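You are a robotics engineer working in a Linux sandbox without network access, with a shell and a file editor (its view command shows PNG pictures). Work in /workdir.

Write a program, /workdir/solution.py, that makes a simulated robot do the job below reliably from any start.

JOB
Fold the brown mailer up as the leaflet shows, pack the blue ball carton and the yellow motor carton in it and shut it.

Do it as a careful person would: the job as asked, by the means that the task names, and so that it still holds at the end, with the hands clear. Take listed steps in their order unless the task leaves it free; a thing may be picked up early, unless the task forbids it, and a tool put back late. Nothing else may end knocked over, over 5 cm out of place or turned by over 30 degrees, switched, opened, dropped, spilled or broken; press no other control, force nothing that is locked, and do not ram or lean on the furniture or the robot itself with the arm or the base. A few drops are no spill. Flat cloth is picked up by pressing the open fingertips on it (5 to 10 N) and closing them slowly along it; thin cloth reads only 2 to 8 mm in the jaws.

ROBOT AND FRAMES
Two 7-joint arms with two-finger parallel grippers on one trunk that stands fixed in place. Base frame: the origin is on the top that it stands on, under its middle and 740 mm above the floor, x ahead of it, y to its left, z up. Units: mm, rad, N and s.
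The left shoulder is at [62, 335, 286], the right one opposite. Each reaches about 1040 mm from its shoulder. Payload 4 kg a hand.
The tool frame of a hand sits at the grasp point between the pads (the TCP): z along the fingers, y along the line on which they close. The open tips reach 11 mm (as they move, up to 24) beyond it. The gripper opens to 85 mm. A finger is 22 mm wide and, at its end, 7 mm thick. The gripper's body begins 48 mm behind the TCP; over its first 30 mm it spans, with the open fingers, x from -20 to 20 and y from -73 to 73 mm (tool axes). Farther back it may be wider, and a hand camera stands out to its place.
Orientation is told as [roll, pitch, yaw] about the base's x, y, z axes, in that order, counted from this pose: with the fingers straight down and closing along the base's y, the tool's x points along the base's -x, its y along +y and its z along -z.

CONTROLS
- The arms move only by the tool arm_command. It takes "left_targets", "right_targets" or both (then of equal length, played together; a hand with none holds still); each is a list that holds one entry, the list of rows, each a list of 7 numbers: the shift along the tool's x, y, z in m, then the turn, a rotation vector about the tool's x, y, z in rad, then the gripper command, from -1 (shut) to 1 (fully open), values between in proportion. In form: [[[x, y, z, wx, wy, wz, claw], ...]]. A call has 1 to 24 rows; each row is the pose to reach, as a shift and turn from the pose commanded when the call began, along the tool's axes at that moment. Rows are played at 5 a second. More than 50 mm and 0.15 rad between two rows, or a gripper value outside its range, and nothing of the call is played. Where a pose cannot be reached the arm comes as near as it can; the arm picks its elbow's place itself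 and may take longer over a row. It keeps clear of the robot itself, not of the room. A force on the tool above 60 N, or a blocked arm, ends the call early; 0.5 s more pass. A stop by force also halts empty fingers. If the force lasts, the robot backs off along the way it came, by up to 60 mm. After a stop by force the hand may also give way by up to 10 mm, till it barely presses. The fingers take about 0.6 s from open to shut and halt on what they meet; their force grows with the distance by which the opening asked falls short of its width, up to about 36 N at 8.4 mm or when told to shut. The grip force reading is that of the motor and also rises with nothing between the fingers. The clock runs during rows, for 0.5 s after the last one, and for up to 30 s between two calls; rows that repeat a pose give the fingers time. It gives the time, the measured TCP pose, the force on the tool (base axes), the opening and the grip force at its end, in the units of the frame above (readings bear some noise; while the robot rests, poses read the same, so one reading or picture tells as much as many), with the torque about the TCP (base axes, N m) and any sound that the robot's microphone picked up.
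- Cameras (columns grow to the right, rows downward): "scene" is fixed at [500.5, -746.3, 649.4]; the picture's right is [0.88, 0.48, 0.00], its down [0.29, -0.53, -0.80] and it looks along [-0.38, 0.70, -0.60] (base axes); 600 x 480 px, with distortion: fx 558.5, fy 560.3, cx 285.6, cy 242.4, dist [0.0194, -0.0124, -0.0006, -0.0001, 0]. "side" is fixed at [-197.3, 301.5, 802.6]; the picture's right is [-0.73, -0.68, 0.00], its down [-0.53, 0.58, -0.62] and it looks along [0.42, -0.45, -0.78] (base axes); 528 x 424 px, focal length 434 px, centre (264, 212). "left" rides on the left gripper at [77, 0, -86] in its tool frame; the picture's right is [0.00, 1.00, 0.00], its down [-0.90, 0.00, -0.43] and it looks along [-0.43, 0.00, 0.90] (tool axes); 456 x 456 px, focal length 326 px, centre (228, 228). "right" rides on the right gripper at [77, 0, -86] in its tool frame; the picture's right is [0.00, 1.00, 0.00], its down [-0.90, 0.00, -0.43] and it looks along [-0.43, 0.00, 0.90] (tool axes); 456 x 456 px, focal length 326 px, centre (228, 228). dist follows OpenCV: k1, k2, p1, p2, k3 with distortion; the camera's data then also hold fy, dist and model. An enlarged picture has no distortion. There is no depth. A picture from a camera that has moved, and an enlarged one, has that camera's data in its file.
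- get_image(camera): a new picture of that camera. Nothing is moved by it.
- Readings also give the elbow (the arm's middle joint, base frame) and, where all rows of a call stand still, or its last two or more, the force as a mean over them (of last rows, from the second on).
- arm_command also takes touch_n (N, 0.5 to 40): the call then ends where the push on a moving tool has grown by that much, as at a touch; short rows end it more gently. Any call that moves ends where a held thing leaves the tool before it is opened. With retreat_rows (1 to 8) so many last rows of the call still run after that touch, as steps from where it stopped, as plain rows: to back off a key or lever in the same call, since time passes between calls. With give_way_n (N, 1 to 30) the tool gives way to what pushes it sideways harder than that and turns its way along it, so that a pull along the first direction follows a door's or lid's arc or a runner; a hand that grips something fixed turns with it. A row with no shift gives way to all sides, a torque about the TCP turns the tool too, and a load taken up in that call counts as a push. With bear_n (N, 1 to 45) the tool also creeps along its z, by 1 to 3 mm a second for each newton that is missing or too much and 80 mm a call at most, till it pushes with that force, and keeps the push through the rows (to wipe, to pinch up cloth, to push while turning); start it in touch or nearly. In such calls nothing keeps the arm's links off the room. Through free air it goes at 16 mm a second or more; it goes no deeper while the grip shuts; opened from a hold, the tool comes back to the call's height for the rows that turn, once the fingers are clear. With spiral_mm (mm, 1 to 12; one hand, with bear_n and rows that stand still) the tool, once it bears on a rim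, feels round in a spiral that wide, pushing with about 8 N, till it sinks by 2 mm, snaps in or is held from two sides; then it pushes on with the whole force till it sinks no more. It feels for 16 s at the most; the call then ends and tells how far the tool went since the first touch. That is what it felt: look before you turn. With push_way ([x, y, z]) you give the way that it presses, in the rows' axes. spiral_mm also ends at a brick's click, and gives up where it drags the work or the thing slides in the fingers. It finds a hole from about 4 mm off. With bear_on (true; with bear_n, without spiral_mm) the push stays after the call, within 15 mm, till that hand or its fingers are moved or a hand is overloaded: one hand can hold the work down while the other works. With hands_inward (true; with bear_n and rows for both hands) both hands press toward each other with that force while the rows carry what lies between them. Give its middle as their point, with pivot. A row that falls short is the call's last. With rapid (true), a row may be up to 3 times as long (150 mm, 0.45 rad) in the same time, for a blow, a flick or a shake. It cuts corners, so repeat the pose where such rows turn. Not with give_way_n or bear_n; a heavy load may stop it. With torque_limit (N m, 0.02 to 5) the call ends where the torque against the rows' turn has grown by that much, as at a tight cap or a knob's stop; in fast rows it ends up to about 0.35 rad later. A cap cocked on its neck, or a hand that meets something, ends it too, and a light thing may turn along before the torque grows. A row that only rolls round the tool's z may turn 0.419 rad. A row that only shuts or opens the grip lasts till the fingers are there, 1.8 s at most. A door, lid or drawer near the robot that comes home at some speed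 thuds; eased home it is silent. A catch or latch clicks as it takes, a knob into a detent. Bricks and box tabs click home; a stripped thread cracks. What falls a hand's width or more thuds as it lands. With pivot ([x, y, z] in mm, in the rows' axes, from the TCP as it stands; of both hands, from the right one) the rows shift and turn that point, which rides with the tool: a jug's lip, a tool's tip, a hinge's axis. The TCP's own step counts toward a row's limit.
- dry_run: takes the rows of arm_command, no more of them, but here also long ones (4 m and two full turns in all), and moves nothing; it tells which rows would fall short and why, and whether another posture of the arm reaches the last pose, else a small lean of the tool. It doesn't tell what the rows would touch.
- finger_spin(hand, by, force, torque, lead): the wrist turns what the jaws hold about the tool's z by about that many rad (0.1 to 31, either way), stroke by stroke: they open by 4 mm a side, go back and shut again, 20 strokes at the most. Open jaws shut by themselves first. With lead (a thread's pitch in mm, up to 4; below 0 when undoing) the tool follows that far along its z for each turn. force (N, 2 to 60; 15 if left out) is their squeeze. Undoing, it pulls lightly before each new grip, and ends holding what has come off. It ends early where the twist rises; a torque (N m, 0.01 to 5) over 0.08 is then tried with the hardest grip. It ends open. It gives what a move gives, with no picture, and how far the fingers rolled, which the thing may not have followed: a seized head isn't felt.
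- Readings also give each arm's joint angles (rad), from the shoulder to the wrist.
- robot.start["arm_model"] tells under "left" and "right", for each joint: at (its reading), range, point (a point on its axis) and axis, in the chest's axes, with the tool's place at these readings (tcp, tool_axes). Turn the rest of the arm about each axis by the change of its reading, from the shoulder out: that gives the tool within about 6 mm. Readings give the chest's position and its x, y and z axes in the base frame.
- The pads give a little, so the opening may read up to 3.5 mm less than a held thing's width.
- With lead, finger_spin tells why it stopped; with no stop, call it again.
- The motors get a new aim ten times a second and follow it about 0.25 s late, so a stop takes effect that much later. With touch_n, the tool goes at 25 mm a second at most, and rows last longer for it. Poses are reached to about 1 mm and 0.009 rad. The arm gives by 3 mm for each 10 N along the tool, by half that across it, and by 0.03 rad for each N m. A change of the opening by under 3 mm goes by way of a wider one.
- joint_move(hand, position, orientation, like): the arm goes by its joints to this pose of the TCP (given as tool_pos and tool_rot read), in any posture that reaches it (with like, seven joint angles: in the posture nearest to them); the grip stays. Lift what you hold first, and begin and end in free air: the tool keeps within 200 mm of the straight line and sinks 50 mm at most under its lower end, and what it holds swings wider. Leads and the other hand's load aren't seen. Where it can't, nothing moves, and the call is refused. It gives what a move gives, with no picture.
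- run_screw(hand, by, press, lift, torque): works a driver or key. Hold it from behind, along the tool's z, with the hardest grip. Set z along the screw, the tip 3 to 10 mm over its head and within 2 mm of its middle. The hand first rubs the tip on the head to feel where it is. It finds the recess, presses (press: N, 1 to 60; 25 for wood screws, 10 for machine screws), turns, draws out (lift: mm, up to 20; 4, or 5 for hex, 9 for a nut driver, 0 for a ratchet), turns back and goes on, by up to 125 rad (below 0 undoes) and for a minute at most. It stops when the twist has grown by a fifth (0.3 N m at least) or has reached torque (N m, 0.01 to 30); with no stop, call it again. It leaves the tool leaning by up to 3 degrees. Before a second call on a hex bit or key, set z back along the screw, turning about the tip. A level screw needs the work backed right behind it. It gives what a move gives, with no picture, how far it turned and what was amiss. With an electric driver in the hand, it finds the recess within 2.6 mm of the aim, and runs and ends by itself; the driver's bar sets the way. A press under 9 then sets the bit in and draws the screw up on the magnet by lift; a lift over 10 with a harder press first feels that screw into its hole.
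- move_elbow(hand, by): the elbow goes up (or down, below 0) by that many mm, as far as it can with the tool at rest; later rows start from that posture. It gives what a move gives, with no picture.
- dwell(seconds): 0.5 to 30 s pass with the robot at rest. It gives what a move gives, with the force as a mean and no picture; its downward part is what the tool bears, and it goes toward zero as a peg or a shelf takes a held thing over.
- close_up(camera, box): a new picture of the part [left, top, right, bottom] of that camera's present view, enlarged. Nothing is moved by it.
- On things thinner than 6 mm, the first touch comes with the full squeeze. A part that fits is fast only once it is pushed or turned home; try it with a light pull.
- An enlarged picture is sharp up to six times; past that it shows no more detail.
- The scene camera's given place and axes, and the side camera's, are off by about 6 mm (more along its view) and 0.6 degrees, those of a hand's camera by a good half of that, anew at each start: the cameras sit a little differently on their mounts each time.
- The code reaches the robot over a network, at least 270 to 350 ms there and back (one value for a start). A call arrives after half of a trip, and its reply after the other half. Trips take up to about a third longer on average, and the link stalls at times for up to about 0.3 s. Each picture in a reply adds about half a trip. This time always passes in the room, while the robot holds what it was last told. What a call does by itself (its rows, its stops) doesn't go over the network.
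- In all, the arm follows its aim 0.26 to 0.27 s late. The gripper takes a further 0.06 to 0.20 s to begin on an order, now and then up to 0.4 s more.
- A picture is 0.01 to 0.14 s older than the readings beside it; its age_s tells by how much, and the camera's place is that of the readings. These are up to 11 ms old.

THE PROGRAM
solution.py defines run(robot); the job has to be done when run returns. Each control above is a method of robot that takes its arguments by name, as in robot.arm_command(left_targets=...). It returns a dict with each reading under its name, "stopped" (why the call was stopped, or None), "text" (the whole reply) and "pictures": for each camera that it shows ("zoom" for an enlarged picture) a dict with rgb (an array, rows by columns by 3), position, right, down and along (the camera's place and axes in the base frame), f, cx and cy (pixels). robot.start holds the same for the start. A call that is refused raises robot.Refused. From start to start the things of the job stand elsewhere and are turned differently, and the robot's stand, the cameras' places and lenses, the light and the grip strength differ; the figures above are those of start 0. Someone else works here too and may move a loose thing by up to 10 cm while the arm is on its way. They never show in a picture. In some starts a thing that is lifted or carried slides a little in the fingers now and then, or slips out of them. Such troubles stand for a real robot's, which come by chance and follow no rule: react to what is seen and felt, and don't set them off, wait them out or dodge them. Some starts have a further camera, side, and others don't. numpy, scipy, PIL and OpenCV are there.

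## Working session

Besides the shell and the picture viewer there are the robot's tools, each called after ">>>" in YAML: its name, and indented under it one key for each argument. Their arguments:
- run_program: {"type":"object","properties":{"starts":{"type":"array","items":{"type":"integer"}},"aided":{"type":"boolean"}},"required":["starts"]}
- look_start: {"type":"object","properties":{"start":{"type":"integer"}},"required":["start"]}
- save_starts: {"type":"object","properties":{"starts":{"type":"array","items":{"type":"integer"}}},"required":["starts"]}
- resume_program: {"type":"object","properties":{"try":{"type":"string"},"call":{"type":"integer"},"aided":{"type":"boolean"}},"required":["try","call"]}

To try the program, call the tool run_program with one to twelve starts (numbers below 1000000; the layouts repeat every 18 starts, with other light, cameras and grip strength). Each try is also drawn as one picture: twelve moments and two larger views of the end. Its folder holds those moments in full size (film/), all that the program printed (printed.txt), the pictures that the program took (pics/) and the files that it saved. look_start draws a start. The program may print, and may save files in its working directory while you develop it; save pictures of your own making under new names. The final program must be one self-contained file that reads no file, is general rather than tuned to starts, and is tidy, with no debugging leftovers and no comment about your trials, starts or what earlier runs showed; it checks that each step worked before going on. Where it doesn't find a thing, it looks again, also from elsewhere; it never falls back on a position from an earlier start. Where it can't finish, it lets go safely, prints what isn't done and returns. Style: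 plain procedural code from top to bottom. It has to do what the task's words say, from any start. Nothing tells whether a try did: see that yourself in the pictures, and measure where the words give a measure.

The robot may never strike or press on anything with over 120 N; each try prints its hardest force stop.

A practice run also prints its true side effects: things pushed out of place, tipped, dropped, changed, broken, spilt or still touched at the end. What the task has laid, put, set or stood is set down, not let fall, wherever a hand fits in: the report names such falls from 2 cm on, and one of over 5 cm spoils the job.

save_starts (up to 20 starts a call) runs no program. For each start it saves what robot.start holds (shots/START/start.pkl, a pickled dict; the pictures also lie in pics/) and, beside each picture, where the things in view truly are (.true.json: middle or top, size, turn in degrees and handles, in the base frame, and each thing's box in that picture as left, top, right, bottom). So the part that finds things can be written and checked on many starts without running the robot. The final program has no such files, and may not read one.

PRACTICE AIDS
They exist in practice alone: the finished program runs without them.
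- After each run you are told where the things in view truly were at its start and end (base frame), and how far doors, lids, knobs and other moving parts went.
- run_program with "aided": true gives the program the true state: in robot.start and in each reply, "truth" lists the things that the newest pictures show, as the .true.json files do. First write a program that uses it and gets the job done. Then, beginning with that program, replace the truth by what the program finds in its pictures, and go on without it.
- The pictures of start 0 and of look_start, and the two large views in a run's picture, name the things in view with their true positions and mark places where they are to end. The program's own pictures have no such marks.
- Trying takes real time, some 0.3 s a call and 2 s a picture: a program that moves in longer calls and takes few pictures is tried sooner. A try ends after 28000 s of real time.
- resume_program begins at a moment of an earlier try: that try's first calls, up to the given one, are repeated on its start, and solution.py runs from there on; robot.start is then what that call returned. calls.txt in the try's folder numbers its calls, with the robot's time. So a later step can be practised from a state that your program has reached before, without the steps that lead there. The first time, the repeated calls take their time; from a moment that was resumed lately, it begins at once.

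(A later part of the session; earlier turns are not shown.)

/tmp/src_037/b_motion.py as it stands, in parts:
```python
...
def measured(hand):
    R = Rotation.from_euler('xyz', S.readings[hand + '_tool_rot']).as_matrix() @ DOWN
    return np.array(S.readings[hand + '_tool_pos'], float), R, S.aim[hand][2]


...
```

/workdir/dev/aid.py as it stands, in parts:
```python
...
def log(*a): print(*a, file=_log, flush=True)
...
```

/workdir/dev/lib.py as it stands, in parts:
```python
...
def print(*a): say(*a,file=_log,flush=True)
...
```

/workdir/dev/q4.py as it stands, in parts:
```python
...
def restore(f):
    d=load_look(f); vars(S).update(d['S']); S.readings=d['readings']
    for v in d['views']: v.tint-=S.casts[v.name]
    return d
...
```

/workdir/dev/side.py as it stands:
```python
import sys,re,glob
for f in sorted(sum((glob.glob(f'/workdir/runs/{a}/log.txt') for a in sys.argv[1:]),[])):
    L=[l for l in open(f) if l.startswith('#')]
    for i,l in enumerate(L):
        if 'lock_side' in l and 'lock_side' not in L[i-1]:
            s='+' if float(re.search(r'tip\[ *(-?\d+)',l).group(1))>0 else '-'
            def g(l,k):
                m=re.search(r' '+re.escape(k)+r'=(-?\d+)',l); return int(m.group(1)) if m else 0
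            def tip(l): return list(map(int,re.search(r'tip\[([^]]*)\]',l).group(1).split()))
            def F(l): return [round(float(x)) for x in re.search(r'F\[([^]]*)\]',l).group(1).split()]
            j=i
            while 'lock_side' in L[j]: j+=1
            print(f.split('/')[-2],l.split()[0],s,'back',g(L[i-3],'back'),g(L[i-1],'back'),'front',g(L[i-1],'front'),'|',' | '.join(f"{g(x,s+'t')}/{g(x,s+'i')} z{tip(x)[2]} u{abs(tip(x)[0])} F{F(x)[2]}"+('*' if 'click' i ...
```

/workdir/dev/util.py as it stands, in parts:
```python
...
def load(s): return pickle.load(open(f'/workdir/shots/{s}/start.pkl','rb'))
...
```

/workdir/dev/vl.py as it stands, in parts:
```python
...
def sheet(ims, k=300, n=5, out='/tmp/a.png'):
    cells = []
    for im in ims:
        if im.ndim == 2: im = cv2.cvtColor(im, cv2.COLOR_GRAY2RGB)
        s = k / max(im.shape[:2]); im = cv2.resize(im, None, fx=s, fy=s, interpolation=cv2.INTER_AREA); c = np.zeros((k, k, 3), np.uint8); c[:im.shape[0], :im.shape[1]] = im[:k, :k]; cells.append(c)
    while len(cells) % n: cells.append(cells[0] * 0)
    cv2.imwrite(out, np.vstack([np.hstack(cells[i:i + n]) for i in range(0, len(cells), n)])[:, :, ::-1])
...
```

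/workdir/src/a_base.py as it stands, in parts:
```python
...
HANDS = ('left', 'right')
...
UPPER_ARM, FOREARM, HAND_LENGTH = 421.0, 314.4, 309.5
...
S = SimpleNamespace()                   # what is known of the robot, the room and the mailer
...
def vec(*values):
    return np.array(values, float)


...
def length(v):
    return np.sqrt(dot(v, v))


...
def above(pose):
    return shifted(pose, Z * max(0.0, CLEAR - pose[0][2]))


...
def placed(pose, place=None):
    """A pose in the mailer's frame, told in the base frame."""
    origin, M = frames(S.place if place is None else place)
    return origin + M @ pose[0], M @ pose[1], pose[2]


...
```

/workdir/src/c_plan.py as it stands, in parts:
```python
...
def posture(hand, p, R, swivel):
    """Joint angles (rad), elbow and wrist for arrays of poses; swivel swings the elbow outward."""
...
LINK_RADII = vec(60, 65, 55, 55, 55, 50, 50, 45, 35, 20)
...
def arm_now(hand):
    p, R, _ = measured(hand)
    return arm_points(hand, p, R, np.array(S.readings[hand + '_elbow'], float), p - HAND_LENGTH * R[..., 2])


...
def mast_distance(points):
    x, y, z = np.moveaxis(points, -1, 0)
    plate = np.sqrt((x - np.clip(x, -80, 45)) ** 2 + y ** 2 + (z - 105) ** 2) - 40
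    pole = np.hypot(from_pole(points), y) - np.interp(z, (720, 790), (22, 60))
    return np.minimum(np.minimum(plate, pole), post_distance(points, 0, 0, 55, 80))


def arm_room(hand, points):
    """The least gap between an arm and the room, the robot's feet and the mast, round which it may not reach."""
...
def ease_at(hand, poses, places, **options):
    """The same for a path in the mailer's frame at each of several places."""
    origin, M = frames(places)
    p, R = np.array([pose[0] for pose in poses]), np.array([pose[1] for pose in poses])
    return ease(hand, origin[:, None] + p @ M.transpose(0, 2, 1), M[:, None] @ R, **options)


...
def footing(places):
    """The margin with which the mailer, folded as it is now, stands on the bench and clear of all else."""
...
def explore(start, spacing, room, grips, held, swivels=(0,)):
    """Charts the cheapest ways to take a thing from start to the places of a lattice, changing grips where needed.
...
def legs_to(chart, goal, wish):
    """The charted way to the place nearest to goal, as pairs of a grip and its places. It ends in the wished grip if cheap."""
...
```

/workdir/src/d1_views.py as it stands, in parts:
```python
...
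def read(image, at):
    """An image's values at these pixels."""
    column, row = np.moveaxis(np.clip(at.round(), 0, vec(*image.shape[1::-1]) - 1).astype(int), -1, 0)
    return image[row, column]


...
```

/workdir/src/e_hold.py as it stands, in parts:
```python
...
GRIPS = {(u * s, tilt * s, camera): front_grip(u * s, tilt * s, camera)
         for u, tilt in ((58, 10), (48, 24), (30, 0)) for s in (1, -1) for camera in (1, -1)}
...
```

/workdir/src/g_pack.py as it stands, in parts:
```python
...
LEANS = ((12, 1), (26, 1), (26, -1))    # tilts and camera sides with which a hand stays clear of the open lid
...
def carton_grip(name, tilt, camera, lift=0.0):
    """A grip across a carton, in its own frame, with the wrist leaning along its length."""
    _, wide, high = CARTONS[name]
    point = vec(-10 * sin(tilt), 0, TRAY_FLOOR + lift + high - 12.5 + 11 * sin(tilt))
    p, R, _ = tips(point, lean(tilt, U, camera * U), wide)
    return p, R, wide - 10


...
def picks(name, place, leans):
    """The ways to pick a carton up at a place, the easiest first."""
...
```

```bash
cd /workdir; sh dev/sec.sh 039_start28 88 101 200 | cut -c1-170; sh dev/sec.sh 039_start28 168 196 200; python dev/side.py '039*'
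```

```text
#88 raise_back l tip[4 105 165] w0.0 front=82 back=67 lid=10 flap=3 @337,151,-2
#89 raise_back l tip[-16 21 30] F[0.1 2.4 1.5] w0.0 back=132
#90 raise_back>press l tip[-17 21 22] F[1.2 2.4 14.1] w0.0 back=140 +be=-7 -be=-7
#91 raise_back>press l tip[-17 21 20] F[-0.9 4.9 25.3] w0.0 front=81 back=143 +be=-14 -be=-14
#92 raise_back>press l tip[-17 21 19] F[-0.5 2.7 32.7] w0.0 back=145 +be=-20 -be=-20 @337,151,-3
#93 raise_back>press l tip[-17 20 18] F[-0. 3. 33.2] w0.0 back=148 +be=-27 -be=-27
#94 raise_back l tip[-16 145 33] w0.0 back=87 +be=-11 -be=-11
#95 raise_back>rise l tip[-16 143 269] w0.0
#96 raise_back>let_go r tip[-140 -9 46] w0.3
#97 let_go>rise r tip[-139 -9 268] w0.3
 look006 ['sc', 'si', 'le', 'ri'] 452/499 doubt 0.5 0.6s [0.5 -0.9 0.6] {'front': '103/81', '+be': '-0/-11', '-be': '-0/-11'}
== raise_back rt=302
 choose 1 0.1s [337.5 150.1 -2.4] side -1 margin -79 score -2277 {'work': 'right', 'hold': 'left'} {'work': 0, 'hold': (58, 10, 1)} {'work': 0.0, 'hold': 0.0}
 choose 5276 1.0s [337.5 150.1 42.6] side 1 margin 45 score 24 {'work': 'left', 'hold': 'right'} {'work': 0, 'hold': (-58, -10, 1)} {'work': 0.0, 'hold': 0.0}
#168 roll_side r tip[-30 62 44] w0.0 front=90 back=92 +fe=82 +be=83 -fe=78 -be=82 @372,182,88
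#169 roll_side r tip[-30 74 43] w0.0 back=86 @371,182,88
#170 roll_side r tip[-30 173 40] w0.0 back=84
#171 approach>rise r tip[-29 171 280] w0.0 back=83
#172 joint approach>swing_to r tip[-243 -8 278] w0.0 back=81
#173 enter>approach r tip[-243 -7 22] w0.0
#174 roll_side l tip[65 -54 35] w2.9 back=80 +o=12 @373,189,88 tilt12
#175 roll_side r tip[-208 -8 8] w0.0 tilt12
#176 roll_side l tip[59 -54 27] w2.9 -o=10 -t=6 -i=5 @373,187,88
#177 roll_side r tip[-129 -8 78] w54.9 -fe=89 -be=87 -o=80 -t=5 -i=4 @373,186,88
#178 roll_side r tip[-75 -8 33] F[0.2 0.5 2.1] w38.7 back=81 -fe=90 -be=90 -o=90 -t=63 -i=76 @372,186,88
#179 roll_side r tip[-84 -8 13] w20.5 -fe=89 -be=89 -o=89 -t=70 -i=100 @373,186,88
#180 roll_side>lock_side r tip[-89 -8 12] F[2.6 -0.6 0.5] w9.1 back=82 -fe=90 -be=90 -o=90 -t=69 -i=111 @372,185,88
#181 roll_side>lock_side r tip[-88 -9 11] F[0.4 2.8 11.2] w9.1 @373,185,88
#182 roll_side>lock_side r tip[-90 -8 14] w40.9 -fe=89 -be=89 -o=89 -t=62 -i=103 @373,186,88
#183 roll_side>lock_side r tip[-88 -8 82] w0.1 -fe=86 -be=82 -o=51 -t=39 -i=66
#184 roll_side>lock_side r tip[-88 -8 71] w0.1 -o=50 -t=41 -i=71
#185 roll_side>lock_side r tip[-87 -7 66] F[0.2 1.4 6.6] w0.1 -be=84 -t=43 -i=75
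#186 lock_side>press r tip[-83 -8 65] F[1.8 3.2 19.8] w0.1 -fe=87 -be=93 -o=54
#187 roll_side>lock_side r tip[-92 -8 65] w0.1 back=83 -fe=86 -be=80 -o=47 -i=76
#188 roll_side>lock_side r tip[-92 10 64] F[-0.8 -4.2 7.7] w0.1 front=89 -be=82 -o=48 @370,187,87
#189 roll_side>lock_side r tip[-90 12 64] F[-0.7 -0.8 21.5] w0.1 -be=88 -o=51
#190 lock_side>press r tip[-90 12 63] F[-0.8 -2.9 19.5] w0.1 back=84 -be=89 -o=50
#191 roll_side>lock_side r tip[-92 20 65] w0.1 front=90 -be=84 @372,187,87
#192 roll_side>lock_side r tip[-89 -21 64] F[-0.4 4.8 10.7] w0.1 front=91 -fe=88 -be=93 -o=54 -i=75 @378,184,90 tilt1
#193 roll_side>lock_side r tip[-86 -21 63] F[1.1 9. 23.3] w0.1 -be=100 -o=57
#194 lock_side>press r tip[-86 -21 63] F[1. 7.9 20.6] w0.1 back=85 -be=101 -i=76
#195 roll_side>lock_side r tip[-93 -30 66] w0.1 front=90 -fe=86 -be=82 -o=52 -i=73 @373,186,88
!! back_off Failed('the tabs of a side wall did not click home')
#196 back_off>back_off r tip[-92 -30 116] w0.1 -o=51 -t=39 -i=66
039_start22 #184 + back 86 86 front 90 | 99/39 z31 u76 F2 | 71/103 z14 u86 F10 | 71/103 z11 u86 F0 | 71/109 z13 u89 F0 | 80/100 z11 u89 F18* end 88 9 True
039_start22 #224 - back 86 86 front 90 | 99/38 z33 u76 F1 | 84/82 z15 u84 F6 | 71/109 z15 u90 F9 | 80/101 z14 u89 F22 | 80/99 z14 u91 F0* end 86 8 True
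039_start24 #197 + back 89 89 front 90 | 99/34 z33 u77 F3 | 95/66 z15 u84 F8 | 71/109 z15 u91 F10 | 81/100 z13 u92 F24* | 81/98 z14 u90 F0 end 94 8 True
039_start24 #236 - back 89 89 front 90 | 99/36 z32 u75 F2 | 92/70 z15 u83 F7 | 75/106 z14 u90 F9 | 81/99 z9 u90 F6* | 81/98 z15 u90 F0 end 91 8 True
039_start25 #197 - back 86 86 front 90 | 98/37 z32 u75 F0 | 87/78 z15 u83 F6 | 71/109 z15 u90 F9 | 81/100 z12 u89 F22* | 81/98 z14 u91 F0 end 90 8 True
039_start25 #235 + back 86 86 front 90 | 99/36 z33 u75 F2 | 92/72 z15 u83 F10 | 78/92 z15 u87 F10 | 82/99 z11 u89 F13* | 82/98 z14 u90 F0 end 90 8 True
039_start27 #213 + back 86 86 front 90 | 98/40 z31 u77 F1 | 71/103 z15 u87 F7 | 70/104 z10 u87 F1 | 71/109 z11 u88 F0 | 71/109 z11 u89 F16 end 87 9 True
039_start27 #252 - back 86 86 front 90 | 99/35 z34 u76 F2 | 71/104 z15 u87 F4 | 70/105 z11 u86 F0 | 70/110 z13 u90 F0 | 70/110 z13 u90 F11 end 90 9 True
039_start28 #180 - back 80 81 front 90 | 63/76 z33 u75 F2 | 70/100 z13 u84 F0 | 69/111 z12 u89 F0 | 69/111 z11 u88 F11 | 62/103 z14 u90 F0 end 43 16 False
039_start28 #230 - back 84 82 front 90 | 53/89 z31 u77 F1 | 61/108 z11 u85 F-1 | 62/118 z11 u90 F0 | 62/117 z10 u89 F10 | 58/105 z14 u90 F0 end 42 16 False
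039_start28 #280 - back 83 81 front 90 | 50/89 z32 u75 F1 | 59/107 z12 u84 F0 | 60/119 z12 u89 F0 | 61/119 z11 u89 F11 | 58/105 z13 u89 F0 end 41 16 False
039_start28 #330 - back 82 81 front 90 | 49/89 z34 u75 F0 | 57/112 z13 u84 F-1 | 60/120 z12 u89 F0 | 61/119 z11 u89 F7 | 57/106 z15 u90 F-1 end 41 16 False
039_start28 #380 - back 84 82 front 90 | 48/91 z32 u75 F0 | 57/111 z11 u83 F1 | 60/120 z12 u88 F0 | 60/119 z11 u88 F11 | 58/104 z14 u88 F1 end 41 16 False
039_start29 #279 - back 84 85 front 90 | 92/45 z32 u75 F1 | 83/84 z14 u84 F7 | 85/81 z12 u83 F0 | 72/109 z12 u90 F0 | 78/102 z10 u90 F12 end 88 9 True
039_start29 #316 + back 84 85 front 90 | 94/41 z32 u76 F2 | 86/80 z14 u84 F5 | 70/110 z14 u90 F5 | 71/110 z14 u90 F14 | 73/106 z13 u90 F0 end 91 8 True
039_start30 #212 - back 86 86 front 90 | 98/32 z36 u76 F4 | 97/64 z16 u83 F5 | 70/110 z17 u89 F6 | 81/99 z10 u90 F6* | 81/98 z15 u90 F1 end 93 8 True
039_start30 #251 + back 86 86 front 90 | 98/38 z32 u76 F1 | 92/70 z13 u83 F4 | 75/106 z13 u91 F4 | 80/100 z10 u90 F12* | 81/99 z13 u92 F0 end 87 8 True
039_start32 #195 - back 83 84 front 90 | 90/47 z32 u76 F1 | 76/93 z13 u85 F0 | 79/90 z12 u84 F0 | 79/102 z12 u90 F0 | 80/100 z10 u90 F15* end 87 9 True
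039_start32 #235 + back 84 84 front 90 | 92/44 z33 u77 F2 | 74/95 z11 u87 F-1 | 78/91 z12 u87 F0 | 71/110 z13 u90 F0 | 71/109 z13 u90 F20 end 90 9 True
039_start35 #211 - back 86 86 front 90 | 99/37 z32 u75 F1 | 91/73 z14 u83 F8 | 73/108 z15 u90 F6 | 81/100 z12 u90 F15* | 81/98 z14 u89 F0 end 88 8 True
039_start35 #249 + back 86 86 front 90 | 99/35 z33 u76 F3 | 91/73 z15 u83 F7 | 77/103 z14 u91 F8 | 81/100 z12 u90 F15* | 81/98 z13 u91 F0 end 90 8 True
```

```bash
cd /workdir; grep "^#286" runs/039_start30/log.txt | cut -c200-900; python - <<'EOF'
import pickle,numpy as np
s=pickle.load(open('/workdir/shots/0/start.pkl','rb'))
m=s['arm_model']
print(m.keys()); print(m['left'])
EOF
head -c 600 runs/039_start30/calls.txt; ls runs/039_start30
```

```text
93 -i=86 @303,-352,-126 stopped (left hand): the arm was blocked; the commanded pose is now the measured one ['the left upper arm leant on something, up to 31 N', 'stops so far: 1', 'stopped (left hand): the arm was blocked; the commanded pose is now the measured one']
dict_keys(['left', 'right'])
{'at': [0.31782, 0.64333, -0.41853, 1.03603, 0.24679, 1.50674, 2.46598], 'range': [[-3.05433, 3.05433], [-2.19911, 2.19911], [-3.05433, 3.05433], [0.03491, 2.53073], [-3.05433, 3.05433], [-2.04204, 2.04204], [-3.05433, 3.05433]], 'point': [[60.0, 330.0, -128.3], [61.7, 335.1, 0.0], [183.6, 301.7, 168.4], [299.7, 257.4, 338.2], [458.2, 122.4, 326.5], [540.5, 56.2, 319.7], [540.5, 56.0, 152.3]], 'axis': [[0.0, 0.0, -1.0], [0.3124, 0.9499, 0.0], [0.5699, -0.1874, 0.8001], [0.5944, 0.7663, -0.2438], [0.7787, -0.6242, -0.0638], [0.6255, 0.7802, 0.0], [0.0002, -0.0001, -1.0]], 'slides': [False, False, False, False, False, False, False], 'tcp': [540.5, 56.0, 10.2], 'tool_axes': [[-1.0, 0.0, -0.0002], [0.0, 1.0, -0.0001], [0.0002, -0.0001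, -1.0]]}
1 0.3 s get_image
2 0.9 s get_image
3 1.6 s get_image
4 2.1 s get_image
5 4.4 s arm_command
6 20.8 s joint_move
7 22.3 s arm_command
8 22.7 s get_image
9 25.8 s arm_command
10 26.2 s get_image
11 29.3 s arm_command
12 29.7 s get_image
13 32.8 s arm_command
14 33.1 s get_image
15 36.2 s arm_command
16 36.6 s get_image
17 39.7 s arm_command
18 40.1 s get_image
19 40.8 s get_image
20 41.4 s get_image
21 44.4 s joint_move
22 47.9 s joint_move
23 49.4 s arm_command
24 49.8 s get_image
25 52.9 s arm_command
26 53.3 s get_image
27 56.5 s arm_command
28 56.9 s get_image
29 60.0 s arm_command
30 60.4 scalls.txt
film
film.png
log.txt
look001.pkl
look002.pkl
look003.pkl
look004.pkl
look005.pkl
look006.pkl
look007.pkl
look008.pkl
look009.pkl
look010.pkl
look011.pkl
look012.pkl
look013.pkl
look014.pkl
look015.pkl
look016.pkl
look017.pkl
look018.pkl
look019.pkl
look020.pkl
look021.pkl
look022.pkl
look023.pkl
look024.pkl
look025.pkl
look026.pkl
look027.pkl
look028.pkl
look029.pkl
look030.pkl
look031.pkl
look032.pkl
look033.pkl
look034.pkl
look035.pkl
look036.pkl
look037.pkl
look038.pkl
look039.pkl
look040.pkl
look041.pkl
look042.pkl
look043.pkl
look044.pkl
look045.pkl
pics
printed.txt
solution.py
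state036.pkl
state060.pkl
state116.pkl
state143.pkl
state175.pkl
state223.pkl
state262.pkl
```

```bash
cd /workdir; for r in 22 24 28 29 30 32 35; do echo $r; grep "raise_back>press" runs/039_start$r/log.txt | tail -4 | sed -E 's/.*tip(\[[^]]*\]) F(\[[^]]*\]).*(back=[0-9]+).*\+be=(-?[0-9]+).*/\1 \3 be\4/' | tr '\n' ' '; grep "^== raise_back" runs/039_start$r/log.txt | cut -c1-80; done; grep -h "choose.*hold_side" runs/03[79]_start*/log.txt | grep -v "choose 1 " | sed -E "s/.*'hold_side': (\([^)]*\)).*/\1/" | sort | uniq -c; sh dev/sec.sh 039_start29 137 175 200 | grep -E "choose|bear|look"; cat dev/res.py
```

```text
22
[-21  22  27] back=143 be-13 [-21  22  25] back=146 be-21 [-21  21  23] back=150 be-31 [-22  20  21] back=156 be-54 == raise_back rt=300 front=71 back=91 +be=-25 -be=-25 @250,-66,-154
24
[-15  20  27] back=141 be-10 [-15  20  24] back=146 be-20 [-15  19  22] back=150 be-30 [-15  18  20] back=155 be-53 == raise_back rt=338 front=71 back=91 +fe=-4 +be=-25 -fe=-2 -be=-25 @231,-90,-12
28
[-17  21  22] back=140 be-7 [-17  21  20] back=143 be-14 [-17  21  19] back=145 be-20 [-17  20  18] back=148 be-27 == raise_back rt=302 front=81 back=87 +be=-11 -be=-11 @337,151,-3
29
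[-16  25  23] back=141 be-8 [-16  26  20] back=144 be-16 [-16  26  19] back=146 be-22 [-16  26  18] back=148 be-28 == raise_back rt=570 front=82 back=87 +be=-12 -be=-12 @392,391,21
30
[17 21 25] back=141 be-10 [17 22 23] back=145 be-19 [17 21 21] back=149 be-28 [17 21 20] back=152 be-41 == raise_back rt=339 front=79 back=90 +be=-18 -be=-18 @334,-198,174
32
[18 23 24] back=141 be-9 [19 23 22] back=144 be-17 [18 23 21] back=148 be-26 [18 23 20] back=150 be-34 == raise_back rt=320 front=82 back=88 +fe=-4 +be=-15 -fe=-4 -be=-15 @336,-255,15
35
[21 20 28] back=143 be-14 [21 18 26] back=147 be-24 [21 17 24] back=152 be-38 [21 15 19] back=162 be-75 == raise_back rt=339 front=64 back=96 +be=-37 -be=-37 @261,-169,-32
     19 (0, 0)
      2 (30, -90)
      2 (30, 0)
      2 (30, 90)
 look014 ['sc', 'si', 'le', 'ri'] 236/328 doubt 0.4 0.1s [0.6 -1.8 0. ] {}
 look015 ['sc', 'si', 'le'] 95/116 doubt 1.2 0.1s [-0.4 -2.5 0.2] {}
#164 bear_down>touch_card r tip[-143 -6 12] w0.0 back=3 lid=3 @391,395,22 tilt3 TOUCH7stops so far: 1']
#165 bear_down>press r tip[-141 -5 9] F[-6.2 -8.7 24.6] w0.0 back=5 lid=4 @392,394,21 tilt2 ['stops so far: 1']
 look016 ['sc', 'si', 'le', 'ri'] 170/236 doubt 0.5 0.3s [0.3 -1.2 -0.5] {'+be': '0/-12', '-be': '0/-12'}
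 choose 1 0.0s [392.3 389.8 20.5] side -1 margin -99 score -3372 {'work': 'right', 'hold': 'left'} {'work': 0, 'hold': (58, 10, 1)} {'work': 0.0, 'hold': 0.0}
 choose 2038 0.6s [242.3 359.8 65.5] side 1 margin 37 score 21 {'work': 'left', 'hold': 'right'} {'work': 0, 'hold': (-58, -10, 1)} {'work': 0.0, 'hold': 0.0}
"""res.py RUNDIR CALL JOBINDEX : writes dev/resume.py, an overlay that restores the state saved at that call."""
import sys, base64
run, n, k = sys.argv[1], int(sys.argv[2]), int(sys.argv[3])
blob = base64.b64encode(open(f'/workdir/runs/{run}/state{n:03}.pkl', 'rb').read()).decode()
open('/workdir/dev/resume.py', 'w').write(f'''
import base64
def begin(robot):
    _note(robot.start); vars(S).update(pickle.loads(base64.b64decode({blob!r}))); S.robot, S.readings = robot, dict(robot.start); _N[0] = {n}
JOB = JOB[{k}:]
''')
```

```bash
cd /workdir; cat > /tmp/q12.py <<'EOF'
exec(open('/workdir/dev/q4.py').read())
d=restore('runs/039_start29/look013.pkl')
sheet([v.rgb for v in d['views']],500,4)
print(S.blocks)
EOF
python /tmp/q12.py; ls runs/039_start29/film
```

```text
{'leaflet': (array([[-0.9, -0.3,  0.4],
       [ 1. ,  0.3,  0. ],
       [ 0.3, -1. ,  0. ],
       [-0.3,  1. , -0. ]]), array([-261.5,  501. ,  399.4,   72.6]), 270.0), 1: (array([[ 0.9,  0.3,  0. ],
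       [ 0.2,  1. ,  0. ],
       [-0.6,  0.8, -0. ],
       [-1. ,  0.2, -0. ],
       [-0.9, -0.3, -0. ],
       [-0.6, -0.8, -0. ],
       [-0.2, -1. , -0. ],
       [ 0.7, -0.7,  0. ],
       [ 1. , -0.2,  0. ],
       [ 1. ,  0. ,  0. ],
       [-0. ,  1. , -0. ],
       [-1. , -0. , -0. ],
       [ 0. , -1. ,  0. ]], dtype=float32), array([  72.7, -477. , -496.5, -215.9,  129.7,  499.2,  643.1,  650.5,  405. ,  270. , -520. ,  -70. ,  690. ]), 25)}
00_0s.png
01_77s.png
02_171s.png
03_275s.png
04_469s.png
05_561s.png
06_713s.png
07_802s.png
08_878s.png
09_928s.png
10_1011s.png
11_1103s.png
```

View /tmp/a.png

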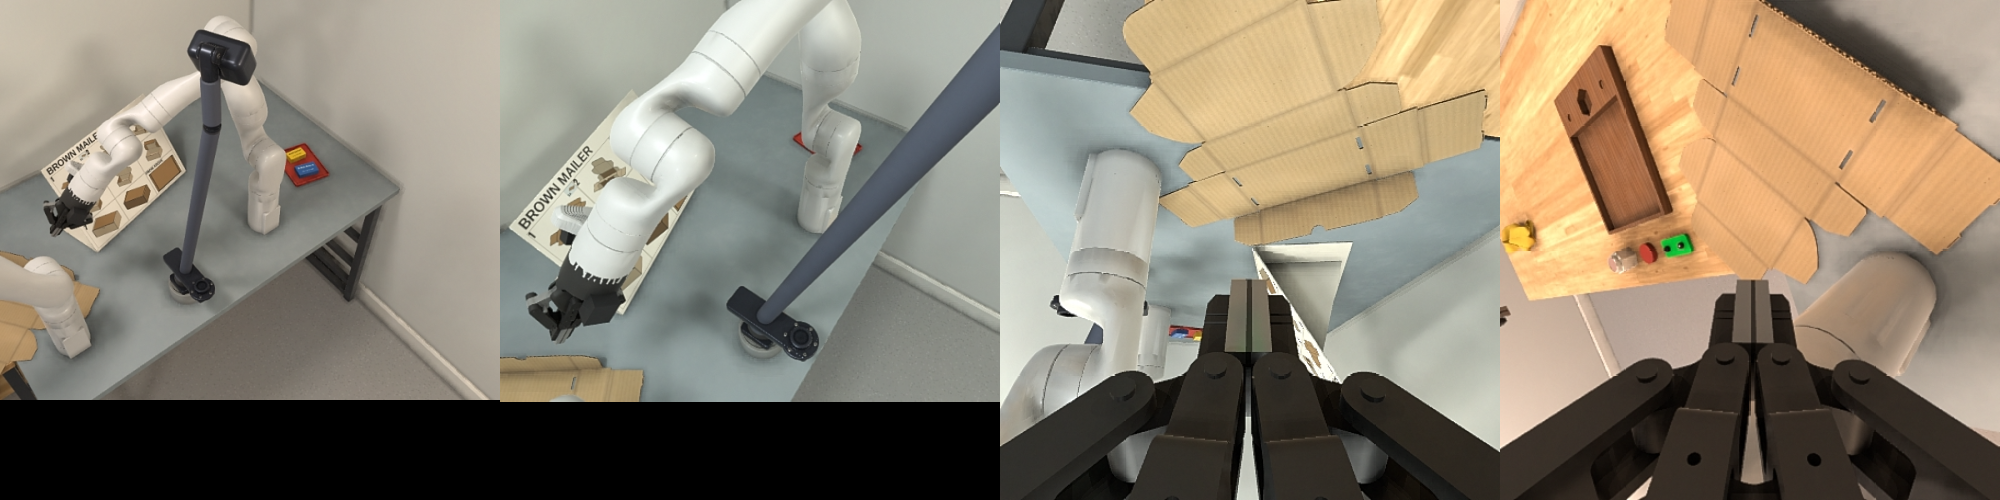

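```bash
cd /workdir; grep -c REFUSED runs/039*/log.txt | tr '\n' ' '; grep -h REFUSED runs/039*/log.txt | cut -c1-220 | sed -E 's/^#[0-9]+ //' | sort | uniq -c | sort -rn | head; grep -h "out of reach" runs/039_start{22,24,25,27,28,29,30,32,35}/log.txt | sed -E "s/ tip.*q\[/ q[/; s/front=.*@/@/; s/hand out of reach, approached as far as the arm can/OOR/" | cut -c1-230 | head -40
cat > /tmp/q13.py <<'EOF'
exec(open('/workdir/dev/q4.py').read())
d=restore('runs/039_start31/look006.pkl')
grips = {(hand, key): [above(grip), grip] for hand in HANDS for key, grip in GRIPS.items()}
S.place=vec(210.7,-143.6,45.6)
chart = explore(S.place, 30, footing, grips, (None,None))
print(footing(S.place[None]))
for (h,k),pl in legs_to(chart, vec(270.7,-113.6,195.6), ('left',(48,24,1))):
    print(h,k)
    for p in pl:
        P,R,_=placed(GRIPS[k],p); print(p, posture(h,P,R,0.)[0], ease_at(h,grips[h,k],[p],swivels=(0,))[0], footing(p[None]))
EOF
python /tmp/q13.py
```

```text
runs/039_start22/log.txt:0 runs/039_start24/log.txt:0 runs/039_start25/log.txt:0 runs/039_start27/log.txt:0 runs/039_start28/log.txt:0 runs/039_start29/log.txt:0 runs/039_start30/log.txt:0 runs/039_start31/log.txt:0 runs/039_start32/log.txt:0 runs/039_start33/log.txt:0 runs/039_start35/log.txt:0 #163 525/358 move_ arrange_folded>slide>raise_elbow l q[ 1.7  0.6  0.4  2.1 -0.3  0.4 -0.5] @247,-68,-34  ['left OOR: row 1']
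#199 675/444 move_ arrange_folded>slide>raise_elbow l q[ 0.7  0.6 -0.3  2.  -0.   0.5  1.6] @274,-94,-139  ['left OOR: row 1']
#176 595/380 move_ arrange_folded>slide>raise_elbow l q[ 1.6  0.6  0.2  2.   0.   0.4 -0.8] @230,-89,-35  ['left OOR: row 1']
#211 768/460 move_ arrange_folded>slide>raise_elbow l q[ 0.7  0.7 -0.2  1.9 -0.   0.6  1.5] @258,-124,-140  ['left OOR: row 1']
#176 563/384 move_ arrange_folded>slide>raise_elbow r q[ 1.7  0.7  0.4  1.9 -0.3  0.5 -0.5] @255,111,-145  ['right OOR: row 1']
#147 461/327 move_ arrange_folded>slide>raise_elbow l q[ 0.8  0.5 -0.2  2.4 -0.1  0.2  0.9] @260,-25,-100  ['left OOR: row 1']
#181 575/402 move_ arrange_folded>slide>raise_elbow r q[ 0.7  0.5 -0.2  2.3 -0.2  0.2  1.2] @262,42,-68  ['right OOR: row 1']
#227 755/502 move_ arrange_folded>slide>raise_elbow r q[ 1.3  0.7 -0.3  1.8  0.6  0.7 -2.1] @202,157,-8  ['right OOR: row 1']
#80 218/172 arm_c raise_front>let_go>rise l q[ 1.5  0.5 -0.   1.5 -0.5  1.  -1.7] @-56,-204,-91  ['left OOR: row 5 (row 5: the arm would meet the other arm; short by 38.0 mm and 0.0 rad)']
#85 245/185 arm_c park>travel>rise l q[ 1.5  0.5 -0.   1.5 -0.5  1.  -1.7] @-56,-204,-91  ['left OOR: row 1 (row 1: the arm would meet the other arm; short by 40.0 mm and 0.0 rad)']
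#465 1539/996 move_ arrange_folded>slide>raise_elbow l q[ 1.2  0.8 -0.3  1.6  0.3  1.  -0.1] @184,-67,-86  ['left OOR: row 1', 'stops so far: 1']
#145 440/342 move_ arrange_folded>slide>raise_elbow l q[ 0.8  1.  -0.2  1.2 -0.   1.   1.5] @302,-188,39 tilt1  ['left OOR: row 1']
#369 1127/801 arm_c pack>move_carton>carry l q[-1.3 -0.8 -2.1  1.9 -1.   0.5 -2.8] @274,-263,-111  ["left OOR: row 18 (row 18: the arm would meet the robot's body; short by 30.0 mm and 0.14 rad)", 'hardest press of base, trunk or 
#408 1207/875 arm_c pack>move_carton>carry l q[-1.3 -0.8 -2.1  1.7 -0.9  0.6 -2.9] @305,-235,-125  ["left OOR: row 19 (row 19: the arm would meet the robot's body; short by 22.0 mm and 0.07 rad)", 'hardest press of base, trunk or 
#54 154/136 arm_c raise_front>rise l q[ 0.6  1.1 -0.7  0.3  0.   2.  -1.2] @296,-142,73  ['left OOR: row 6 (row 6: joint 6 at its end (1 is at the shoulder); short by 21.0 mm and 0.0 rad)']
#68 187/161 arm_c slide>take_hold>approach r q[ 0.8  0.5 -0.   1.4  0.2  1.6  0.5] @296,-142,73  ['right OOR: row 2 (row 2: the arm would meet the other arm; short by 16.0 mm and 0.0 rad)']
#173 605/412 move_ arrange_folded>slide>raise_elbow r q[ 1.1  0.5 -0.1  2.3  0.7  0.2  2. ] @293,-15,-137  ['right OOR: row 1']
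[32.6]
left (48, 24, 1)
[ 210.7 -143.6   45.6] [ 0.9  0.8 -0.   1.7 -0.7  0.7 -1.2] [45.] [32.6]
[ 210.7 -166.1   60.6] [ 0.9  0.8 -0.   1.8 -0.8  0.6 -1.3] [45.] [55.3]
[ 218.2 -181.1   75.6] [ 0.9  0.7 -0.   1.9 -0.9  0.4 -1.4] [45.] [59.5]
[ 233.2 -196.1   90.6] [ 1.   0.7  0.   2.  -1.1  0.2 -1.5] [45.] [50.9]
[ 233.2 -211.1  105.6] [ 1.1  0.7 -0.   2.  -1.3  0.1 -1.6] [6.3] [40.4]
[ 218.2 -226.1  120.6] [1.3 0.7 0.  2.1 1.4 0.1 1.5] [12.7] [40.4]
[ 210.7 -233.6  135.6] [1.4 0.7 0.  2.  1.2 0.3 1.4] [39.7] [40.1]
[ 210.7 -226.1  150.6] [1.5 0.7 0.  2.  1.  0.4 1.3] [31.7] [30.3]
[ 210.7 -203.6  165.6] [1.6 0.7 0.  1.9 0.8 0.6 1.1] [33.2] [32.2]
[ 218.2 -173.6  180.6] [ 1.6  0.7 -0.   1.8  0.7  0.7  1. ] [33.3] [36.]
[ 240.7 -143.6  191.8] [ 1.6  0.7 -0.   1.8  0.6  0.8  0.9] [45.] [34.]
[ 270.7 -113.6  195.6] [1.5 0.7 0.  1.9 0.6 0.7 0.8] [38.9] [31.9]
```

```bash
cd /workdir; cat > /tmp/q14.py <<'EOF'
exec(open('/workdir/dev/q4.py').read())
d=restore('runs/039_start30/look026.pkl')
print(S.cartons)
for p in picks('blue',S.cartons['blue'],LEANS):
    g=placed(above(carton_grip('blue',*p.lean)),p.place); q,e,w=posture(p.hand,g[0],g[1],p.swivel)
    print(p.hand,p.lean,p.place,round(p.margin),p.swivel,q.round(2),e)
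EOF
python /tmp/q14.py; grep -E "^#(285|286|3[0-2][0-9]) " runs/039_start30/log.txt | grep -E "swing_to|rise" | sed -E "s/front=.*@/@/" | cut -c1-220; python - <<'EOF'
import re,glob
import numpy as np
# duration of joint moves against the largest joint change
rows=[]
for f in glob.glob('/workdir/runs/039*/log.txt'):
    last={}; t0=0
    for l in open(f):
        m=re.match(r'#(\d+) \d+/(\d+) (\S+) \S+ ([lr]) tip.* q\[([^]]*)\]',l)
        if not m: continue
        q=np.array(m.group(5).split(),float); n=int(m.group(1))
        if m.group(3)=='joint' and m.group(4) in last and n==ln+1: rows.append((np.abs(q-last[m.group(4)]).max(),abs(q-last[m.group(4)])[0],int(m.group(2))-t0))
        last[m.group(4)]=q; t0=int(m.group(2)); ln=n
rows=np.array(rows)
for a in np.arange(0,6,.5):
    r=rows[(rows[:,0]>=a)&(rows[:,0]<a+.5)]
    if len(r): print(a,len(r),np.percentile(r[:,2],[0,25,50,75,100]), r[:,1].max())
EOF
```

```text
{'blue': array([226.9, 159.8,  50.9]), 'yellow': array([290.1, 115.5,  62.3])}
right (26, 1) [226.9 159.8 230.9] 33 0.0 [ 1.4  0.2 -0.   1.7  0.3  0.8  2.5] [  79.5 -235.3  695.7]
right (26, -1) [226.9 159.8 230.9] 33 0.0 [ 1.4  0.2 -0.   1.7  0.3  0.8 -0.6] [  79.5 -235.3  695.7]
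right (12, 1) [226.9 159.8  50.9] 32 0.0 [ 1.2  0.7 -0.   0.9 -0.1  1.7 -0.3] [155.9 -81.5 612.1]
right (12, 1) [226.9 159.8 230.9] 28 20.0 [ 0.8  0.4 -0.7  1.4  0.4  1.2  2.4] [ 181.4 -199.8  667.5]
left (26, 1) [226.9 159.8  50.9] 17 -20.0 [-1.2 -0.2 -1.2  2.  -0.6  1.5 -0.7] [ 25.7 233.  694.2]
left (12, 1) [226.9 159.8  50.9] 4 -20.0 [-0.7 -0.3 -0.9  2.  -0.4  1.4 -1. ] [-28.  262.7 692.2]
left (26, 1) [226.9 159.8 230.9] -13 -20.0 [2.7 0.2 1.7 2.  0.2 1.3 1.2] [-32.6 287.4 694.5]
left (26, -1) [226.9 159.8 230.9] -13 -20.0 [ 2.7  0.2  1.7  2.   0.2  1.3 -2. ] [-32.6 287.4 694.5]
left (26, -1) [226.9 159.8  50.9] -15 -20.0 [-1.2 -0.2 -1.2  2.  -0.6  1.5  2.4] [ 25.7 233.  694.2]
left (12, 1) [226.9 159.8 230.9] -20 -45.0 [ 2.5  0.5  2.   2.  -0.3  1.4  1.9] [-110.1  205.9  650.6]
right (26, 1) [226.9 159.8  50.9] -31 0.0 [ 1.2  0.9  0.   0.5 -0.1  2.1 -0.3] [193.5 -17.2 534.1]
right (26, -1) [226.9 159.8  50.9] -31 0.0 [ 1.2  0.9  0.   0.5 -0.1  2.1  2.8] [193.5 -17.2 534.1]
#285 955/649 arm_c pack>let_go>rise l tip[-48 -55 278] F[-0.8 -0.7 -0.4] w30.2 q[ 0.7  0.8 -0.8  0.9  0.3  1.3  0.9] @303,-352,-126  
#286 958/653 joint pick_up>travel>swing_to l tip[-341 -216  360] F[-0.4  1.1 -0.4] w30.2 q[-0.4  0.3 -1.1  1.5 -0.2  1.4  0. ] @303,-352,-126 stopped (left hand): the arm was blocked; the commanded pose is now the measur
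#308 1002/689 arm_c pack>let_go>rise r tip[-48 -53 279] F[-0.4  0.   0.2] w30.0 q[ 0.4  0.2 -0.   1.8  0.1  1.6  0.2] @272,-321,-141  ['stops so far: 1']
#309 1003/691 joint pick_up>travel>swing_to l tip[-277 -256  360] F[ 0.4 -0.2  0.1] w30.2 q[-0.4  0.3 -1.1  1.5 -0.2  1.4 -0. ] @272,-321,-141 stopped (left hand): the arm was blocked (upper arm on something outside); th
#310 1006/695 joint park>travel>swing_to r tip[142 170 316] F[0.1 0.1 0.6] w30.0 q[-0.5 -0.   0.3  1.8  0.   1.4 -0. ] @272,-321,-141  ['the left upper arm leant on something, up to 14 N', 'hardest press of base, trunk o
#318 1020/705 joint take_hold>approach>swing_to r tip[-49 -54 279] F[ 0.2 -0.5 -0.7] w30.0 q[ 0.4  0.2 -0.1  1.8  0.1  1.6  0.2] @272,-321,-141  ['the left upper arm leant on something, up to 12 N', 'hardest press of bas
0.0 20 [1. 2. 2. 3. 3.] 0.39999999999999997
0.5 75 [2. 3. 3. 3. 4.] 0.9000000000000001
1.0 71 [3. 4. 4. 5. 6.] 1.4
1.5 36 [4. 5. 6. 6. 7.] 1.8
2.0 23 [6. 7. 7. 8. 8.] 2.4
2.5 12 [ 8.  8.  9.  9. 10.] 2.7
3.0 13 [ 9. 10. 10. 10. 11.] 3.2
3.5 8 [11. 11. 12. 12. 13.] 1.2000000000000002
4.0 5 [13. 13. 13. 13. 13.] 2.0999999999999996
4.5 1 [14. 14. 14. 14. 14.] 0.7
5.0 2 [15.  15.5 16.  16.5 17. ] 1.3
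```

```bash
cd /workdir; cat > /tmp/q15.py <<'EOF'
exec(open('/workdir/dev/q4.py').read())
st=pickle.load(open('shots/0/start.pkl','rb')); S.model=st['arm_model']; S.readings=st
def arm_at(hand, joints):
    model, R, t, points = S.model[hand], np.eye(3), vec(*S.readings['chest position']), []
    for angle, at, point, axis in zip(joints.T, model['at'], model['point'], model['axis']):
        points.append(R @ point + t)
        R = R @ Rotation.from_rotvec(np.outer(angle - at, axis)).as_matrix()
        t = points[-1] - R @ point
    return R @ model['tcp'] + t, R @ np.transpose(model['tool_axes']), points[3], points[5]
for f in ('runs/039_start33/look005.pkl','runs/039_start31/look007.pkl','runs/039_start35/look004.pkl'):
    d=restore(f); B={}
    for h in HANDS:
        q=np.array([S.readings[h+'_joint angles']]); p,R,e,w=arm_at(h,q); m=measured(h)
        print(h,q[0],p[0]-m[0],np.abs(R[0]-m[1]).max().round(3),e[0]-S.readings[h+'_elbow'],w[0]-m[0]+HAND_LENGTH*m[1][:,2], 'room',arm_room(h,arm_now(h)), mast_distance(arm_now(h))-LINK_RADII)
        B[h]=arm_now(h)
    G=length(B['left'][:,None]-B['right'])-LINK_RADII[:,None]-LINK_RADII; print(G.min(),np.unravel_index(G.argmin(),G.shape))
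    print(B['left'][:8].round().tolist(),B['right'][:5].round().tolist())
EOF
python /tmp/q15.py
```

```text
left [ 1.4  0.5 -0.   1.6 -0.5  1.  -1.6] [-0.2 -0.2  0.2] 0.001 [-1.8 -0.8 -1.2] [-0.1 -0.1  0.2] room 31.523872288598994 [205.9 187.  165.3 165.5 197.5 171.2 146.9 138.1 160.7 123.1]
right [2.7 0.3 0.  1.7 0.2 1.7 0.4] [-0.4  0.3  0.2] 0.001 [0.4 0.6 0.8] [-0.2  0.2  0.4] room 125.29114318472753 [236.4 202.5 161.2 150.3 184.9 167.6 146.9 134.6 196.9 144.1]
76.34263858172312 (np.int64(5), np.int64(0))
[[82.0, 228.0, 469.0], [105.0, 126.0, 652.0], [114.0, 36.0, 600.0], [124.0, -55.0, 548.0], [133.0, -146.0, 495.0], [102.0, -159.0, 423.0], [71.0, -172.0, 351.0], [42.0, -185.0, 283.0]] [[1.0, -303.0, 486.0], [-57.0, -275.0, 686.0], [-144.0, -238.0, 642.0], [-232.0, -201.0, 597.0], [-319.0, -163.0, 553.0]]
left [ 2.   0.8  0.7  2.  -0.9  0.3 -3.1] [ 0.8  0.2 -0.1] 0.001 [-2.3 -1.8 -2.5] [ 0.6  0.1 -0.2] room -11.564820863019591 [134.4  13.4  33.5  62.9 102.3 115.   83.9 101.8  38.  163.6]
right [ 0.1 -0.  -0.2  1.8 -0.   1.4  0. ] [-0.  -0.6  0.2] 0.001 [ 0.7 -0.4  2.8] [ 0.2 -0.5  0.2] room 190.5374023551642 [285.4 305.3 351.5 405.7 472.5 439.9 359.9 331.3 388.8 356.2]
193.24353025899944 (np.int64(4), np.int64(0))
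[[9.0, 194.0, 438.0], [-42.0, 59.0, 591.0], [6.0, 16.0, 508.0], [55.0, -26.0, 425.0], [103.0, -69.0, 342.0], [128.0, -90.0, 269.0], [152.0, -112.0, 196.0], [175.0, -132.0, 128.0]] [[56.0, -333.0, 495.0], [52.0, -335.0, 704.0], [152.0, -308.0, 686.0], [251.0, -280.0, 667.0], [351.0, -252.0, 649.0]]
left [ 2.1  0.2  2.   1.5 -0.4  1.1  0.4] [0.5 0.2 0.6] 0.001 [0.3 0.4 0.7] [0.3 0.7 0.4] room 105.11666614683611 [232.5 201.4 269.3 346.4 424.3 455.1 471.7 416.5 487.  411.1]
right [ 0.8  0.5 -0.   1.4  0.2  1.7  0.5] [ 0.9 -0.5  0.3] 0.002 [1.8 1.  1.5] [ 0.7 -0.9  0.4] room 253.5391051677642 [266.  307.2 344.6 391.2 447.5 379.9 306.8 286.8 311.2 309.8]
7.938683174077596 (np.int64(7), np.int64(4))
[[38.0, 283.0, 490.0], [16.0, 237.0, 694.0], [118.0, 217.0, 707.0], [220.0, 197.0, 721.0], [322.0, 177.0, 734.0], [362.0, 155.0, 669.0], [401.0, 132.0, 603.0], [438.0, 111.0, 542.0]] [[128.0, -268.0, 474.0], [196.0, -205.0, 662.0], [266.0, -132.0, 635.0], [337.0, -58.0, 609.0], [407.0, 16.0, 583.0]]
```

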